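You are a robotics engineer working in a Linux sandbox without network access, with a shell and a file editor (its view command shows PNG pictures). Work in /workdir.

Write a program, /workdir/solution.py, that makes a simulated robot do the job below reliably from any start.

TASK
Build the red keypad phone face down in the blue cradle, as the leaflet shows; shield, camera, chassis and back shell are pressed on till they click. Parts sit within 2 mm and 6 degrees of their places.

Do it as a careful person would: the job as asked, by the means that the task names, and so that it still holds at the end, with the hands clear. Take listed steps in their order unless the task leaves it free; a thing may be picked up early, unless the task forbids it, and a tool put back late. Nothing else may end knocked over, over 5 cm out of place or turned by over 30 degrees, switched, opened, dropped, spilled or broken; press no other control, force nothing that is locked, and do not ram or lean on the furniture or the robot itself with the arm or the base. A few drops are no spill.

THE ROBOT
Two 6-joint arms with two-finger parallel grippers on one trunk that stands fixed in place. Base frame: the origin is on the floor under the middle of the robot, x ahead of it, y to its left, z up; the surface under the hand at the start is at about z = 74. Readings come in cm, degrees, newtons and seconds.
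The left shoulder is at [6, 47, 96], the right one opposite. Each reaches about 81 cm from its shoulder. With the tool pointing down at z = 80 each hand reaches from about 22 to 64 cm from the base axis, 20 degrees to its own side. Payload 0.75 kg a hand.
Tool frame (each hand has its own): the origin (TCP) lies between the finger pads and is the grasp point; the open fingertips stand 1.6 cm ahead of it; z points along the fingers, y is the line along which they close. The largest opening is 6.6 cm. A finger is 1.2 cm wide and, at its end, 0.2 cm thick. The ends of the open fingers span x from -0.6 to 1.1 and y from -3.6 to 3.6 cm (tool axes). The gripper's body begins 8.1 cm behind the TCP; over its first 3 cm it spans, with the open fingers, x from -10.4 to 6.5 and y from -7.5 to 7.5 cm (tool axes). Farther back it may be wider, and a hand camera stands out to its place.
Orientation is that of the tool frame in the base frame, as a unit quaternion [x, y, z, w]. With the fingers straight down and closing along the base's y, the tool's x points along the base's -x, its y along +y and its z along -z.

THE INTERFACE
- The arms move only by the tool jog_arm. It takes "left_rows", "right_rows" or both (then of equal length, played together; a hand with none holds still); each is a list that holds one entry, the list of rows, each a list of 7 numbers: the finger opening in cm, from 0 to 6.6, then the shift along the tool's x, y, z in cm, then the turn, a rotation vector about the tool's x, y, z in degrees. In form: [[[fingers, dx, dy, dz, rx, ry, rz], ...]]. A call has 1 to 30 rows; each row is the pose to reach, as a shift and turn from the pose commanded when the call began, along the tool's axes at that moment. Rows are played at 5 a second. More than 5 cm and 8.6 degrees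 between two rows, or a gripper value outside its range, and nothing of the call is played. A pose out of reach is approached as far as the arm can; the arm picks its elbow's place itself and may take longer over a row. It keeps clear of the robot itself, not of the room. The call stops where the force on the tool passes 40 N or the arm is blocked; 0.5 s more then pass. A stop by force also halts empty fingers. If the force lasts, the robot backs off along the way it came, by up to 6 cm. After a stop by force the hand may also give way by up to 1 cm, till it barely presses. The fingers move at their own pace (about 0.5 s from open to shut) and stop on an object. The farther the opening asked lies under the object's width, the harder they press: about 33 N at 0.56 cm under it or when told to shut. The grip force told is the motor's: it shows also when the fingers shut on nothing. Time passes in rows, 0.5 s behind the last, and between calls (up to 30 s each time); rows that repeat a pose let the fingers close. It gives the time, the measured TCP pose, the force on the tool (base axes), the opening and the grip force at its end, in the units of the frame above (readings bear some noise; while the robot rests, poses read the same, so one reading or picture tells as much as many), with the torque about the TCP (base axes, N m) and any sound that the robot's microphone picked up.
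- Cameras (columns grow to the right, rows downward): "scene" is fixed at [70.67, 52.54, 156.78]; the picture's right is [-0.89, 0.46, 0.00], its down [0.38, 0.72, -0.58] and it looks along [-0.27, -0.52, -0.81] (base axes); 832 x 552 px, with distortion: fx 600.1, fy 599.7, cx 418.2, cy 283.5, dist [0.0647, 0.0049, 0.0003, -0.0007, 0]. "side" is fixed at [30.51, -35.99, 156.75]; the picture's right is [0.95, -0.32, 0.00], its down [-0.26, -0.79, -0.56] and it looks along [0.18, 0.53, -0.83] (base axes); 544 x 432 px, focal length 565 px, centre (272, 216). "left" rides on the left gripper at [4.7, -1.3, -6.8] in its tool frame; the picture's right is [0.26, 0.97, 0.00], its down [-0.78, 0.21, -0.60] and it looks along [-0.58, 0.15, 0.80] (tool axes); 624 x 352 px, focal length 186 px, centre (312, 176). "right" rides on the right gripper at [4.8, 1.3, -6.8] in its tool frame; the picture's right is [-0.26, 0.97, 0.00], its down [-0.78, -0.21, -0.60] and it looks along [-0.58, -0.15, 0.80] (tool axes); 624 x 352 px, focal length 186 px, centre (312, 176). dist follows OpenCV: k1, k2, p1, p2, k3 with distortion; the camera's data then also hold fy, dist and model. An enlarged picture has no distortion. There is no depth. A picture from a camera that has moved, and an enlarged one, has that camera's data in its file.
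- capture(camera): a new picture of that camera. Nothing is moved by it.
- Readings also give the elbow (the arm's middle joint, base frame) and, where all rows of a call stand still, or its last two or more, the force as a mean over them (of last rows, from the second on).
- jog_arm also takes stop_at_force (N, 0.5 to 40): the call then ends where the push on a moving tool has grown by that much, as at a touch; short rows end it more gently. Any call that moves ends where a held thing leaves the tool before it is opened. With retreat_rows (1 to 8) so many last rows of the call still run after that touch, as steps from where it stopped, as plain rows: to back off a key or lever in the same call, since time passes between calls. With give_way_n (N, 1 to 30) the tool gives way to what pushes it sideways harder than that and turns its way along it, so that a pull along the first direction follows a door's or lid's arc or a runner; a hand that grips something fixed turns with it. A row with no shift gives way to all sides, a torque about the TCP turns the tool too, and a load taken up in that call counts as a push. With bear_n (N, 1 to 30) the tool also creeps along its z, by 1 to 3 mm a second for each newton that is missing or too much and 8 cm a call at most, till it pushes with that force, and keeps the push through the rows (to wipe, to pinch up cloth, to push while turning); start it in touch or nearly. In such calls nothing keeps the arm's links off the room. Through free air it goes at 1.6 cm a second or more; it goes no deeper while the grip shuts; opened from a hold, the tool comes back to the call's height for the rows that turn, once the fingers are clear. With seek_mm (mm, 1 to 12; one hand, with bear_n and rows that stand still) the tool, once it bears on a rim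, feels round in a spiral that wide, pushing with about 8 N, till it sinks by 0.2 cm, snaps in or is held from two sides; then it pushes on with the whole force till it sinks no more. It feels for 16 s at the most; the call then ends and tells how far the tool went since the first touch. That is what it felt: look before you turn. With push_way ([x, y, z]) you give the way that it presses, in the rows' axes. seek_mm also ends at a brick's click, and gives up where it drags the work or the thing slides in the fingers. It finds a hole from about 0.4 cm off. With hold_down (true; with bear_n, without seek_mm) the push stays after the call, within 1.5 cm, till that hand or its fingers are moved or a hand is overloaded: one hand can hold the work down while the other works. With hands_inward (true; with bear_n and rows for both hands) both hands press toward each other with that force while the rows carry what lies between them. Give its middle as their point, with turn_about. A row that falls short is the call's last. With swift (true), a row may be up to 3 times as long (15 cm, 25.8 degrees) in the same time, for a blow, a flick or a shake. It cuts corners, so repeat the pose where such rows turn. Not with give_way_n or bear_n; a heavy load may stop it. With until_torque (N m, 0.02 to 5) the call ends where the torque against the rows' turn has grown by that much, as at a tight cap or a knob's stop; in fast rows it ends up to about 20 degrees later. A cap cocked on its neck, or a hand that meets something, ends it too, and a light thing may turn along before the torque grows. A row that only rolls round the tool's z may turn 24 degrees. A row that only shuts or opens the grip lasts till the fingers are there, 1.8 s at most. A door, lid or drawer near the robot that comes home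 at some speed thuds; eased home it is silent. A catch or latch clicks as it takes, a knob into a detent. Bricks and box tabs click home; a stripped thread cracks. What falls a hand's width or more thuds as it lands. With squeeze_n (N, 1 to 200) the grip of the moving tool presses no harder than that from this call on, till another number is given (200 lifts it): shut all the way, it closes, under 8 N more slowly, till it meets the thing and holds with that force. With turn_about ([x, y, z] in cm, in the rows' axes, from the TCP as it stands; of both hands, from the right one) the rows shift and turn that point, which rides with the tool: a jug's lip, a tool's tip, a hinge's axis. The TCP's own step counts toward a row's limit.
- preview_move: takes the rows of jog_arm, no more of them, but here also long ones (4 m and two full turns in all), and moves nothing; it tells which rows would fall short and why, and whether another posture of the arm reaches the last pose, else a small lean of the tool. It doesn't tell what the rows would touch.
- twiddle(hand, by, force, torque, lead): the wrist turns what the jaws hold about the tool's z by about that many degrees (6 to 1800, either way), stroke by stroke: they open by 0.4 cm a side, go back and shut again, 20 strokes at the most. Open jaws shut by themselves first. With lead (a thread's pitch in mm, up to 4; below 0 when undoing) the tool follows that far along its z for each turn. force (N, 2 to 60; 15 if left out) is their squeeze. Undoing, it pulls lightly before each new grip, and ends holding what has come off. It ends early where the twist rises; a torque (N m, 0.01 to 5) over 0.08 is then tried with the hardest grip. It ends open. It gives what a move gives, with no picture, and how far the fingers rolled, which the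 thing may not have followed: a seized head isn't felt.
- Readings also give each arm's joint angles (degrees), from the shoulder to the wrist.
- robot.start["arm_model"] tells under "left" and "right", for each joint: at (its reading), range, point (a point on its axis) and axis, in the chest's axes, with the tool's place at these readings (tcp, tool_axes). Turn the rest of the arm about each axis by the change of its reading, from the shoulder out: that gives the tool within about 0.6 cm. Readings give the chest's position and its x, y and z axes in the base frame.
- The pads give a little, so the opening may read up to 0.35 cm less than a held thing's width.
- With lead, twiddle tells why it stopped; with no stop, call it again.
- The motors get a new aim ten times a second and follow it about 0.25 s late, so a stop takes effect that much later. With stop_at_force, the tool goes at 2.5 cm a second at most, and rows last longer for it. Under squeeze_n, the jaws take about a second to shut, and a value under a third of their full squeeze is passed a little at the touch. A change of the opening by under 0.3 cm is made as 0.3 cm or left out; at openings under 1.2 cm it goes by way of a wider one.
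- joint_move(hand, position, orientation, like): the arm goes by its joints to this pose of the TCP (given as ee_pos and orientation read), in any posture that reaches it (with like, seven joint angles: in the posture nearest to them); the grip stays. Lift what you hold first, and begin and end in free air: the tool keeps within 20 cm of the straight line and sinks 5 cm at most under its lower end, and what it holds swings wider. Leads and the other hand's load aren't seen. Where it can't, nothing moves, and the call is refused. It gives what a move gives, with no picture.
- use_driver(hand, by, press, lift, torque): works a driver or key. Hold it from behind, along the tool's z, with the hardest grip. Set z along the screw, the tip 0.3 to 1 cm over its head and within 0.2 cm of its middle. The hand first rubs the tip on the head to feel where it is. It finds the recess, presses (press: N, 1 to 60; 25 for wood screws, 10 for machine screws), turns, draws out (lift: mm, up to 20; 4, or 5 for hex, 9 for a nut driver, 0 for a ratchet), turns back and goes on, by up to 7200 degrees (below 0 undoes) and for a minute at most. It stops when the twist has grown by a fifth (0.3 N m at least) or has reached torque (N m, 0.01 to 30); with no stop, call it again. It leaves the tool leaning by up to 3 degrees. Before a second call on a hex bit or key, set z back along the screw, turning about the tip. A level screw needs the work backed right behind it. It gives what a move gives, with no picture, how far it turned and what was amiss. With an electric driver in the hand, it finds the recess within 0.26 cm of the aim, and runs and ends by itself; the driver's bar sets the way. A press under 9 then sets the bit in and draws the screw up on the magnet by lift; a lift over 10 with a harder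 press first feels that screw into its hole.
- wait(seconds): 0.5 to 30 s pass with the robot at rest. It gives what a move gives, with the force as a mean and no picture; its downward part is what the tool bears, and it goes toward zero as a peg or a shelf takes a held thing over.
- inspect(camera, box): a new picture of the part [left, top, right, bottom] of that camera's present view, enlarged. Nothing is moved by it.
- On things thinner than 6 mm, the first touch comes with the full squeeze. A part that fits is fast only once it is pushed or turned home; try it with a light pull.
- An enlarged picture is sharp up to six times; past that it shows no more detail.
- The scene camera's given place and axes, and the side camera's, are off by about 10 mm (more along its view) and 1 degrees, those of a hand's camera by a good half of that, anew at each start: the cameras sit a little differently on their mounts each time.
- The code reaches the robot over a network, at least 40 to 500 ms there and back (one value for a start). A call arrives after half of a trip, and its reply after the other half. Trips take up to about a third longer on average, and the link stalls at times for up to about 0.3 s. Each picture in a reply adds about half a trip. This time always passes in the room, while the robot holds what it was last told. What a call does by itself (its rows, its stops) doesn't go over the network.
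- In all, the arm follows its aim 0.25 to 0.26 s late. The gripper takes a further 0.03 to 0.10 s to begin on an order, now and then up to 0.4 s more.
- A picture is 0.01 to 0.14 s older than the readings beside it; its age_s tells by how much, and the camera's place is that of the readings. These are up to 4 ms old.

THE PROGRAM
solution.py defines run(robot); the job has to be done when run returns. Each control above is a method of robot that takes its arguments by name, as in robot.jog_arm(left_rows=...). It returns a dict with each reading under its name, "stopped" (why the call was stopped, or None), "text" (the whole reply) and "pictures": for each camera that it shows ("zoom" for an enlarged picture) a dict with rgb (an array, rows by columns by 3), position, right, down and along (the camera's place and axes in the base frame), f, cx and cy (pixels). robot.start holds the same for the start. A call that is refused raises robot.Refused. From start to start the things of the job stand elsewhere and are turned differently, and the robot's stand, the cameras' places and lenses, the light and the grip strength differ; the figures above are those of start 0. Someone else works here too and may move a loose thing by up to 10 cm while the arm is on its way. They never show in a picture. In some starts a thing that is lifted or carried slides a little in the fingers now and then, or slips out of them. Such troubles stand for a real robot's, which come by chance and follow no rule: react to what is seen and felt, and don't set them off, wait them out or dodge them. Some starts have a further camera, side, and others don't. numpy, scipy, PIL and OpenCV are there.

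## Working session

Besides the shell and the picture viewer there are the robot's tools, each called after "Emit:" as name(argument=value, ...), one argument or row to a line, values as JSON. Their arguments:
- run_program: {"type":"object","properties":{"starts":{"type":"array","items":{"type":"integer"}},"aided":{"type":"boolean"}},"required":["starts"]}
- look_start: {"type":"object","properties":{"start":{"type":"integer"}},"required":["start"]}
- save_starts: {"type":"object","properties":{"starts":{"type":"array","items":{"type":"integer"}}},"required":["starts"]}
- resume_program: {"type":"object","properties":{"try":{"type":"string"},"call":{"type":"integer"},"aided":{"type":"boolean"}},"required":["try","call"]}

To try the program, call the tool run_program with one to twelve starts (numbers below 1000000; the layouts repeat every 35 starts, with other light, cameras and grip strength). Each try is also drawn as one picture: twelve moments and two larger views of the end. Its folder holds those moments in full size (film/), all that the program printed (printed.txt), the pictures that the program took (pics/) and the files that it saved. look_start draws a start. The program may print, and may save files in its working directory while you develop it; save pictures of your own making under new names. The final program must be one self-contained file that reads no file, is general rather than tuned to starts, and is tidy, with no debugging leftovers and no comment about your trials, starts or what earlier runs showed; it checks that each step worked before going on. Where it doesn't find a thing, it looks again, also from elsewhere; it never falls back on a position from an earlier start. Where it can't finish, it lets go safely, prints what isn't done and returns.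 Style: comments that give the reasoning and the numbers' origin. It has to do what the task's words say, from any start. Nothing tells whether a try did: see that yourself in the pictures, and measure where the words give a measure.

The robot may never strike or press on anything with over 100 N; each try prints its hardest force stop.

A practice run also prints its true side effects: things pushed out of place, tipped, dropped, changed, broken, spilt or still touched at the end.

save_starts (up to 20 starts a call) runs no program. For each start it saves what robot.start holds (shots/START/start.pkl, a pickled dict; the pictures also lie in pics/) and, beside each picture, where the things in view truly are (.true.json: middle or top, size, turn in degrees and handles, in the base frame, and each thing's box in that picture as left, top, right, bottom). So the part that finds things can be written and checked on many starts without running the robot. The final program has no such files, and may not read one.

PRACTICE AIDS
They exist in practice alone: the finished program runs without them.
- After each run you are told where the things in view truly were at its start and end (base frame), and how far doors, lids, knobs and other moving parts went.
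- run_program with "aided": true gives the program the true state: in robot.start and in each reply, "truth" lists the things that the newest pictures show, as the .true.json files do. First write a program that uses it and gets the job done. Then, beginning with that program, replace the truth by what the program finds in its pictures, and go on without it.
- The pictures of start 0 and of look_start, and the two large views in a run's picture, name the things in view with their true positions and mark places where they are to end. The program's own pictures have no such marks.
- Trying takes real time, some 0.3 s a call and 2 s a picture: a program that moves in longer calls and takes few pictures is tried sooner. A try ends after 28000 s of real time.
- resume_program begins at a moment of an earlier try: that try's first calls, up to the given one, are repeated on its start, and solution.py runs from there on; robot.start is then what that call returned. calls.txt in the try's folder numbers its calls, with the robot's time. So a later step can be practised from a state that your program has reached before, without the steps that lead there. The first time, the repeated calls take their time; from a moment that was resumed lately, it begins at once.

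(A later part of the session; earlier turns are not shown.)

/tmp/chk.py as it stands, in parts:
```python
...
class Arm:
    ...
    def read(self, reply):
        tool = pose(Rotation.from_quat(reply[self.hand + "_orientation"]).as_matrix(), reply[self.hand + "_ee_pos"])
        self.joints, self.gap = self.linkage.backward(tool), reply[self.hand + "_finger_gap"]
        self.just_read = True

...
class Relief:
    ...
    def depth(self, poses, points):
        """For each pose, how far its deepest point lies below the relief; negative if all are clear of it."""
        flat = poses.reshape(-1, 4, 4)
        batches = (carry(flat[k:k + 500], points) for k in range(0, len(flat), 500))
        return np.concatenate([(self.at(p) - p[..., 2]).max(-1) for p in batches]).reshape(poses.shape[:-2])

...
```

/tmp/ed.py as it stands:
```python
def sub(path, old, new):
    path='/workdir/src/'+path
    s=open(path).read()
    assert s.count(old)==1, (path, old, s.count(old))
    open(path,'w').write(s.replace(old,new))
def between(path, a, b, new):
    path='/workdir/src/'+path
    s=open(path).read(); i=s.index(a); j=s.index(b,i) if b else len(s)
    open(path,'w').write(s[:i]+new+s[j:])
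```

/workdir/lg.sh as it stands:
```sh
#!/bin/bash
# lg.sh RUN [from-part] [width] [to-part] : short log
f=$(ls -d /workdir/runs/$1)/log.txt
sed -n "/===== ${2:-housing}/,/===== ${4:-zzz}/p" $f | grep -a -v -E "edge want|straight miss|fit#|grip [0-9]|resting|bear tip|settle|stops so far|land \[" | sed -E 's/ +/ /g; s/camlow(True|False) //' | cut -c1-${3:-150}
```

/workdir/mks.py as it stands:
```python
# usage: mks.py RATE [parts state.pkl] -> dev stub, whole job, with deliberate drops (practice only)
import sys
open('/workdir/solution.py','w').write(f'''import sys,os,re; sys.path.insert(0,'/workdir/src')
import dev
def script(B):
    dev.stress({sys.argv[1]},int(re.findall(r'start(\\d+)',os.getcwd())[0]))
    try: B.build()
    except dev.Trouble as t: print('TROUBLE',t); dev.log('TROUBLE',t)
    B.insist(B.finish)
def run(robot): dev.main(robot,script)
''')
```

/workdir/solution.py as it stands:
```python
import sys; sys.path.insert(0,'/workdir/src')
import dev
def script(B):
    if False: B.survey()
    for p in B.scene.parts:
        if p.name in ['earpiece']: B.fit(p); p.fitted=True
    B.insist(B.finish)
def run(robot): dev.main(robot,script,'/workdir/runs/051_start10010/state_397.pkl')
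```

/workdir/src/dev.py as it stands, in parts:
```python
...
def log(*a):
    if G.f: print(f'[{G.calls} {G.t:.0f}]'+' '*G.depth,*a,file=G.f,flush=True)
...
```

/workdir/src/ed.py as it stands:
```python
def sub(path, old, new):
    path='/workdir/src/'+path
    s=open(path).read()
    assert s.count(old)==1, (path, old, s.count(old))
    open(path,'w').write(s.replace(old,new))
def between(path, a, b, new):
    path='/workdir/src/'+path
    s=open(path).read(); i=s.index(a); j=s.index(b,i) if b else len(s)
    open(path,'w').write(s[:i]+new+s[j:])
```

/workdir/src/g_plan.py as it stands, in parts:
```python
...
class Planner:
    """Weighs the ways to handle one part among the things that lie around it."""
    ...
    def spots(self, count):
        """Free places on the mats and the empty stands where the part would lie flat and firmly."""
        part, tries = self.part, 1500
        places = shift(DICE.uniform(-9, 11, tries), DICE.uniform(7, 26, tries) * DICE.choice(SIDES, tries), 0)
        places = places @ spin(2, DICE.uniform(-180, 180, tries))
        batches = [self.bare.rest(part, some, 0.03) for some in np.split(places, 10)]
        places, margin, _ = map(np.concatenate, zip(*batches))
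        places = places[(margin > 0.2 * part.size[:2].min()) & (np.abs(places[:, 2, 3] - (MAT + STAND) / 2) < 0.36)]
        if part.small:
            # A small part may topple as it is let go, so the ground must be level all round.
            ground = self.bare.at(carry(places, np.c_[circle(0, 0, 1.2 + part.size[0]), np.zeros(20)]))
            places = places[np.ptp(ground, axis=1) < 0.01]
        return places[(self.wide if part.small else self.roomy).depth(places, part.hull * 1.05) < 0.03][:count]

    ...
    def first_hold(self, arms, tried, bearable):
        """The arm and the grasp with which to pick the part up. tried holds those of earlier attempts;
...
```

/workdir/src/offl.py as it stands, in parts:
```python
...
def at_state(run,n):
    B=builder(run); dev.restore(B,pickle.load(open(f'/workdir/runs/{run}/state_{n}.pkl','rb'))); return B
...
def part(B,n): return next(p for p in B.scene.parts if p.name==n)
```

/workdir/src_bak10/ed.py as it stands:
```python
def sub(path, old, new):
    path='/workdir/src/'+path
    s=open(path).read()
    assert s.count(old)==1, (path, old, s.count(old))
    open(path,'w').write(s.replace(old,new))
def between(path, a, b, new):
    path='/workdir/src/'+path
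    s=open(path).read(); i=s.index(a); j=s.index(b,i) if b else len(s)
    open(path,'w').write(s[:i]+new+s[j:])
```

Emit:
resume_program(
  try="051_start10010",
  call=397,
)

```text
start 10010: the program ran to its end; ended at 681 s after 124 calls; force stops 1, the hardest at 44 N; side effects: none; picture: runs/053_start10010/film.png
truly, at the start (base frame, cm): front housing middle [53.0, 22.0, 75.6], turned -90.0 degrees; display module middle [40.3, 38.5, 75.3], turned -90.0 degrees; rubber keypad middle [40.5, 22.0, 75.4], turned -90.0 degrees; earpiece capsule middle [44.2, 27.2, 74.6], turned -84.0 degrees; blue microphone middle [39.7, -5.8, 74.6], turned -101.0 degrees; green main board middle [53.0, 2.0, 75.3], turned -90.0 degrees; brass buzzer motor middle [44.9, 3.8, 74.6], turned -85.0 degrees; round loudspeaker middle [49.7, 37.2, 74.7], turned -84.0 degrees; white torch lamp middle [39.9, 31.5, 74.7], turned -92.0 degrees; yellow battery middle [40.3, -12.4, 75.4], turned -86.0 degrees; processor shield middle [40.5, -1.3, 75.3], turned -90.0 degrees; camera module middle [54.1, -15.0, 74.9], turned -112.0 degrees; grey chassis middle [53.0, 31.0, 75.7], turned -90.0 degrees; red back shell middle [53.0, -7.0, 75.5], turned -90.0 degrees; stage clip middle [40.3, -26.0, 75.8], turned -90.0 degrees; microscope column middle [57.0, -24.8, 83.3], turned -90.0 degrees
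truly, at the end (base frame, cm): front housing middle [46.5, 12.0, 75.9], turned -90.0 degrees; display module middle [48.6, 12.0, 75.8], turned -90.0 degrees; rubber keypad middle [43.6, 12.0, 75.7], turned -90.0 degrees; earpiece capsule middle [51.8, 12.1, 75.8], turned -90.0 degrees; blue microphone middle [39.7, -5.8, 74.6], turned -101.0 degrees; green main board middle [53.0, 2.0, 75.3], turned -90.0 degrees; brass buzzer motor middle [44.9, 3.8, 74.6], turned -85.0 degrees; round loudspeaker middle [49.7, 37.2, 74.7], turned -84.0 degrees; white torch lamp middle [39.9, 31.5, 74.7], turned -92.0 degrees; yellow battery middle [40.3, -12.4, 75.4], turned -86.0 degrees; processor shield middle [40.5, -1.3, 75.3], turned -90.0 degrees; camera module middle [54.1, -15.0, 74.9], turned -112.0 degrees; grey chassis middle [53.0, 31.0, 75.7], turned -90.0 degrees; red back shell middle [53.0, -7.0, 75.5], turned -90.0 degrees; stage plate middle [40.5, -40.0, 74.9], turned -90.0 degrees; stage clip middle [40.3, -31.5, 75.8], turned -90.0 degrees
calls 521 t 681 real 227 cpu 21 stops [] fitted 4
```

```bash
cd /workdir && ./lg.sh 053_start10010 earpiece 130 | grep -v aim | head -40
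```

```text
[397 0] ===== earpiece
[397 0] PICK earpiece (4.69 5.51 0.40 h150.6 t180.0) left lean8 room22.8 tip [0. 0.09 0.15] z0.08 w0.90
[416 531] CHECK FAILED earpiece 0.22942055845557144
[416 531] picked True True gap 0.35 vs plan [ 0.09 0.04 0.03 -1.35 1. -6.28]
[416 531] PUT earpiece (-5.84 -18.46 1.63 h20.0 t171.4) False room9.2
[419 537] refind earpiece [-0.13 0.15 -0.08 -2.3 -1.72 1.34]
[419 537] CHECK FAILED earpiece 0.3365227057299645
[422 540] refind earpiece [-0.01 0.1 -0.31 -0.03 -0.43 2.21]
[422 540] CHECK FAILED earpiece 0.4495958130034872
[422 540] put REPLAN [-0.36 0.04 0.27 2.32 4.3 -4. ] False
[422 540] PUT earpiece (-5.92 -8.11 1.55 h43.1 t177.0) False room21.2
[425 545] CHECK FAILED earpiece 0.4001768722577892
[428 548] CHECK FAILED earpiece 0.44702217743618444
[439 563] put done False False (-5.99 -8.15 1.60 h43.5 t177.9) off [-0.07 -0.04 0.05 0.82 0.37 0.37]
[439 563] hunt earpiece
[442 565] ORIENT earpiece (-5.53 -10.52 0.85 h-8.9 t90.0) -> (-5.91 -10.47 0.85 h171.3 t90.0)
[442 565] find earpiece True (-5.91 -10.47 0.85 h171.3 t90.0)
[442 565] PICK earpiece (-5.91 -10.47 0.85 h171.3 t90.0) left lean4 room13.9 tip [ 0.32 -0. 0.11] z-0.41 w1.80
[463 591] picked True True gap 1.73 vs plan [ 0.01 0.03 0.05 -0.11 -2.69 0.5 ]
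[463 591] PUT earpiece (-6.01 15.97 1.43 h-178.0 t45.3) False room17.0
[478 614] put done False False (-5.92 15.79 1.35 h-178.2 t45.4) off [ 0.1 -0.18 -0.08 -0.35 0.04 -0.12]
[478 614] hunt earpiece
[481 620] find earpiece True (-6.15 15.84 1.10 h-177.9 t0.2)
[481 620] PICK earpiece (-6.15 15.84 1.10 h-177.9 t0.2) left lean4 room31.7 tip [-0.1 0. 0.26] z0.23 w1.80
[496 642] picked True True gap 1.72 vs plan [-0.02 -0.03 0.03 1.96 -0.2 -0.75]
[496 642] PUT earpiece (5.21 0.05 1.58 h-0.0 t0.4) True room13.6
[519 671] put done True True (5.39 0.07 1.57 h0.1 t0.3) off [ 0.01 0.03 0. -0.01 -0.27 -0.11]
```

```bash
cd /workdir && ./py - <<'EOF'
from ed import *
sub('g_plan.py','''            places = places[np.ptp(ground, axis=1) < 0.01]''','''            places = places[np.abs(ground - places[:, 2, 3:]).max(1) < 0.01]''')
EOF
./lg.sh 051_start14919 board 135 shield | grep -v -E "aim|hunt" | sed -n '8,34p'; echo; ./lg.sh 051_start14216 camera 135 buzzer | grep -v -E "aim|hunt" | tail -24
```

```text
[386 592] find board True (-2.74 -10.73 1.11 h5.0 t0.2)
[386 592] confirm
[398 598] confirmed True None housing:0.62[-0.06 0.04 0.02] display:0.84[ 0.06 0.04 -0.03] keypad:0.85[-0.02 0.03 -0.01] earpiece:0.56[
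[398 598] PICK board (-2.75 -10.71 1.12 h4.6 t0.4) left lean28 room5.1 tip [0.71 0.27 0.33] z0.10 w2.63
[421 648] picked True True gap 2.52 vs plan [0.02 0.01 0.1 0.11 0.08 0.01]
[421 648] PUT board (-0.09 0.04 2.02 h0.1 t0.1) True room16.1
[424 657] DROPPED board (-0.14 0.15 4.85 h0.1 t0.2) gap 0.0
[431 665] find board True (-0.70 -3.47 1.70 h3.8 t15.4)
[434 670] find board True (-0.70 -3.47 1.71 h3.6 t16.3)
[434 670] PICK board (-0.70 -3.47 1.71 h3.6 t16.3) left lean16 room8.7 tip [0.71 0.45 0.25] z-0.02 w2.63
[452 697] picked False True gap 3.76
[452 697] PICK board (-0.71 -3.46 1.70 h3.5 t16.1) left lean16 room6.8 tip [0.71 0.47 0.25] z-0.03 w2.63
[472 729] picked False True gap 3.78
[476 734] find board True (-0.74 -3.61 1.65 h3.7 t15.9)
[476 734] PICK board (-0.74 -3.61 1.65 h3.7 t15.9) left lean20 room9.1 tip [ 0.71 -0.79 0.26] z-0.02 w2.63
[495 768] picked False True gap 3.74
[495 768] PICK board (-0.74 -3.59 1.65 h3.6 t15.9) right lean25 room6.1 tip [-0.07 0. 0.3 ] z0.14 w1.82
[501 786] refind board [ 0.02 -0.32 -0.11 0.73 0.66 0.37]
[501 786] picked False True gap 6.59
[504 791] find board True (-0.70 -3.94 1.60 h3.9 t16.0)
[504 791] PICK board (-0.70 -3.94 1.60 h3.9 t16.0) left lean20 room7.7 tip [ 0.71 -0.18 0.11] z-0.20 w2.63
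[524 833] picked False True gap 3.76
[524 833] PICK board (-0.69 -3.95 1.56 h4.0 t16.3) left lean24 room12.5 tip [0.71 0.38 0.33] z0.02 w2.63
[529 845] CHECK FAILED board 0.21753743753662347
[529 845] picked False False gap 6.55
[532 853] find board True (-0.55 -4.65 1.34 h3.6 t20.0)
[532 853] PICK board (-0.55 -4.65 1.34 h3.6 t20.0) right lean25 room6.0 tip [ 0.88 -0. 0.26] z0.14 w1.82

[687 977] find camera True (-1.57 -10.50 0.40 h-46.4 t0.1)
[687 977] PICK camera (-1.57 -10.50 0.40 h-46.4 t0.1) left lean40 room6.2 tip [0.11 0. 0.52] z0.19 w1.20
[706 1005] picked False True gap 2.31
[706 1005] PICK camera (-1.54 -10.48 0.40 h-46.9 t0.6) left lean40 room6.8 tip [ 0.11 -0. 0.41] z0.10 w1.20
[725 1034] picked True True gap 1.12 vs plan [-0.04 0.02 -0.06 -0.66 -0.95 0.01]
[725 1034] PUT camera (4.89 0.06 2.15 h0.1 t5.3) True room4.9
[735 1045] refind camera [ 0.06 0. -0.01 0.08 -4.08 -0.49]
[754 1070] put done True True (4.83 0.10 2.14 h0.5 t0.1) off [ 0.01 0.01 -0. 0.08 0.08 0.46]
[754 1070] PRESS camera
[757 1074] refind camera [ 0.08 0.04 0.16 1.59 -4.4 -1.13]
[772 1098] refind camera [ 0.06 0.02 0.13 0.77 -2.91 -0.72]
[772 1098] pressed [1, 0] off [ 0.09 0.06 0.27 3.16 -2.98 -1.14]
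[772 1098] PRESS camera
[789 1123] pressed [1, 0] off [ 0.06 0.03 0.24 1.25 -1.08 -0.73]
[789 1123] PICK camera (4.97 0.09 2.39 h-0.7 t2.1) left lean44 room3.8 tip [-0. -0.12 0.45] z0.10 w1.20
[810 1157] picked True True gap 1.12 vs plan [ 0.04 -0.06 0.08 0.42 0.26 -1.55]
[810 1157] PUT camera (4.83 0.10 2.23 h-0.0 t5.5) True room6.4
[835 1188] refind camera [-0.07 0.02 0.08 0.08 3.76 -1.71]
[835 1188] put done True True (4.77 0.06 2.16 h-0.0 t0.5) off [ 0.01 -0.03 -0. -0.19 0.03 -0.03]
[835 1188] PRESS camera
[838 1193] refind camera [ 0.13 -0.02 0.15 -1.17 -7.11 -0.02]
[843 1203] TEXT heard: snap
[849 1210] pressed [2, 0] off [-0.02 0. 0. -0.01 -0.01 -0.36]
[849 1210] ===== buzzer
```

```bash
cd /workdir; ./lg.sh 051_start10711 chassis 150 loudspeaker | grep -v -E "aim|hunt" | sed -n '5,34p'
```

```text
[892 1093] picked True True gap 5.32 vs plan [ 0.03 0.01 0.04 0.28 1.21 -0.19]
[892 1093] PUT chassis (-0.00 -0.04 1.80 h-0.1 t0.4) True room6.3
[895 1102] DROPPED chassis (0.74 0.80 4.83 h-0.1 t0.3) gap 0.0
[904 1108] find chassis False (0.74 0.80 4.83 h-0.1 t0.3)
[908 1113] find chassis True (3.06 3.52 1.30 h-4.6 t22.3)
[911 1119] find chassis True (3.06 3.52 1.29 h-4.7 t22.1)
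[911 1119] PICK chassis (3.06 3.52 1.29 h-4.7 t22.1) left lean22 room9.5 tip [-0.75 0. 0.55] z0.49 w5.40
[926 1144] picked True True gap 5.32 vs plan [-0.08 -0.01 -0.04 0.08 -0.38 -0.15]
[926 1144] PUT chassis (-7.05 9.15 0.47 h41.9 t0.6) False room19.3
[938 1159] land CAUGHT [ 0.02 -0.14 0.25]
[943 1165] put done False False (-7.03 9.00 0.72 h41.9 t1.2) off [ 0.02 -0.15 0.25 -0.64 -0.17 0.03]
[947 1167] find chassis False (-7.03 9.00 0.72 h41.9 t1.2)
[950 1172] find chassis False (-7.03 9.00 0.72 h41.9 t1.2)
[953 1176] find chassis True (-7.03 9.05 0.42 h42.0 t0.3)
[956 1181] find chassis False (-7.02 9.06 0.42 h42.0 t0.4)
[959 1185] find chassis True (-6.86 8.90 0.41 h39.3 t0.2)
[962 1190] find chassis False (-6.87 8.90 0.41 h39.5 t0.2)
[965 1195] find chassis True (-7.10 9.17 0.41 h44.3 t0.3)
[968 1200] find chassis False (-7.09 9.18 0.41 h44.4 t0.3)
[971 1206] find chassis True (-6.99 9.09 0.95 h42.1 t8.1)
[975 1211] find chassis False (-6.99 9.08 0.96 h42.2 t8.1)
[978 1217] find chassis False (-6.99 9.08 0.96 h42.2 t8.1)
[981 1222] find chassis False (-6.99 9.08 0.96 h42.2 t8.1)
[984 1227] find chassis True (-7.46 8.94 0.40 h46.1 t0.2)
[987 1233] find chassis False (-7.40 8.92 0.41 h45.2 t0.3)
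[990 1239] find chassis False (-7.40 8.92 0.41 h45.2 t0.3)
[993 1244] find chassis False (-7.40 8.92 0.41 h45.2 t0.3)
[998 1250] find chassis False (-7.40 8.92 0.41 h45.2 t0.3)
[1001 1255] find chassis True (-7.19 9.11 0.41 h44.9 t0.3)
[1004 1260] find chassis True (-6.97 9.19 0.43 h43.8 t0.2)
```

```bash
cd /workdir && ./py - <<'EOF'
from ed import *
sub('g_plan.py','''        return places[(self.wide if part.small else self.roomy).depth(places, part.hull * 1.05) < 0.03][:count]''','''        points = np.vstack([part.hull * 1.05, part.points])
        return places[(self.wide if part.small else self.roomy).depth(places, points) < 0.03][:count]''')
EOF
python3 build.py /tmp/chk.py; ./py - <<'EOF'
from offl import *
import dev,time,glob,re
for run in ('051_start14919','051_start17733','051_start15622'):
    L=open(f'/workdir/runs/{run}/log.txt',errors='ignore').read()
    for c,name in re.findall(r'\[(\d+) \d+\] ===== (\w+)',L):
        B=at_state(run,int(c)); p=part(B,name)
        if name in('housing','display','keypad','board','chassis','battery','shell','camera','lamp') and not p.fitted:
            P=Planner(B.scene,p); t0=time.time(); n=len(P.spots(2000)); t1=time.time()
            arm,g=P.first_hold(B.arms,[],0)
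            print(f'{name[:5]}:{n},{t1-t0:.1f}s,{time.time()-t1:.0f}s',end='  ')
    print()
EOF
```

```text
twice: []
undefined: set()
2249 lines; too long: []
housi:7,0.1s,1s  displ:67,0.1s,1s  keypa:84,0.1s,1s  board:76,0.1s,2s  camer:213,0.0s,0s  chass:230,0.1s,1s  lamp:319,0.0s,1s  batte:237,0.1s,1s  shell:375,0.1s,1s  
housi:3,0.1s,1s  displ:61,0.1s,1s  keypa:82,0.1s,1s  board:95,0.1s,0s  camer:157,0.0s,0s  chass:208,0.1s,1s  lamp:324,0.0s,1s  batte:264,0.1s,1s  shell:376,0.1s,1s  
housi:10,0.1s,0s  displ:72,0.1s,1s  keypa:88,0.1s,1s  board:83,0.1s,0s  camer:219,0.0s,0s  chass:213,0.1s,1s  lamp:339,0.0s,1s  batte:274,0.1s,1s  shell:373,0.1s,1s  
```

```bash
cd /workdir && ls && python3 mks.py 0.2 && cat solution.py | head -30 && ls runs | tail -8
```

```text
build.py
data
final_v1.py
lg.sh
mk.py
mkr.py
mks.py
pics
py
runs
shots
solution.py
src
src_bak1
src_bak10
src_bak2
src_bak3
src_bak4
src_bak5
src_bak6
src_bak7
src_bak8
src_bak9
start0
v
import sys,os,re; sys.path.insert(0,'/workdir/src')
import dev
def script(B):
    dev.stress(0.2,int(re.findall(r'start(\d+)',os.getcwd())[0]))
    try: B.build()
    except dev.Trouble as t: print('TROUBLE',t); dev.log('TROUBLE',t)
    B.insist(B.finish)
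def run(robot): dev.main(robot,script)
051_start14216
051_start14919
051_start15622
051_start16325
051_start17028
051_start17733
052_start10010
053_start10010
```

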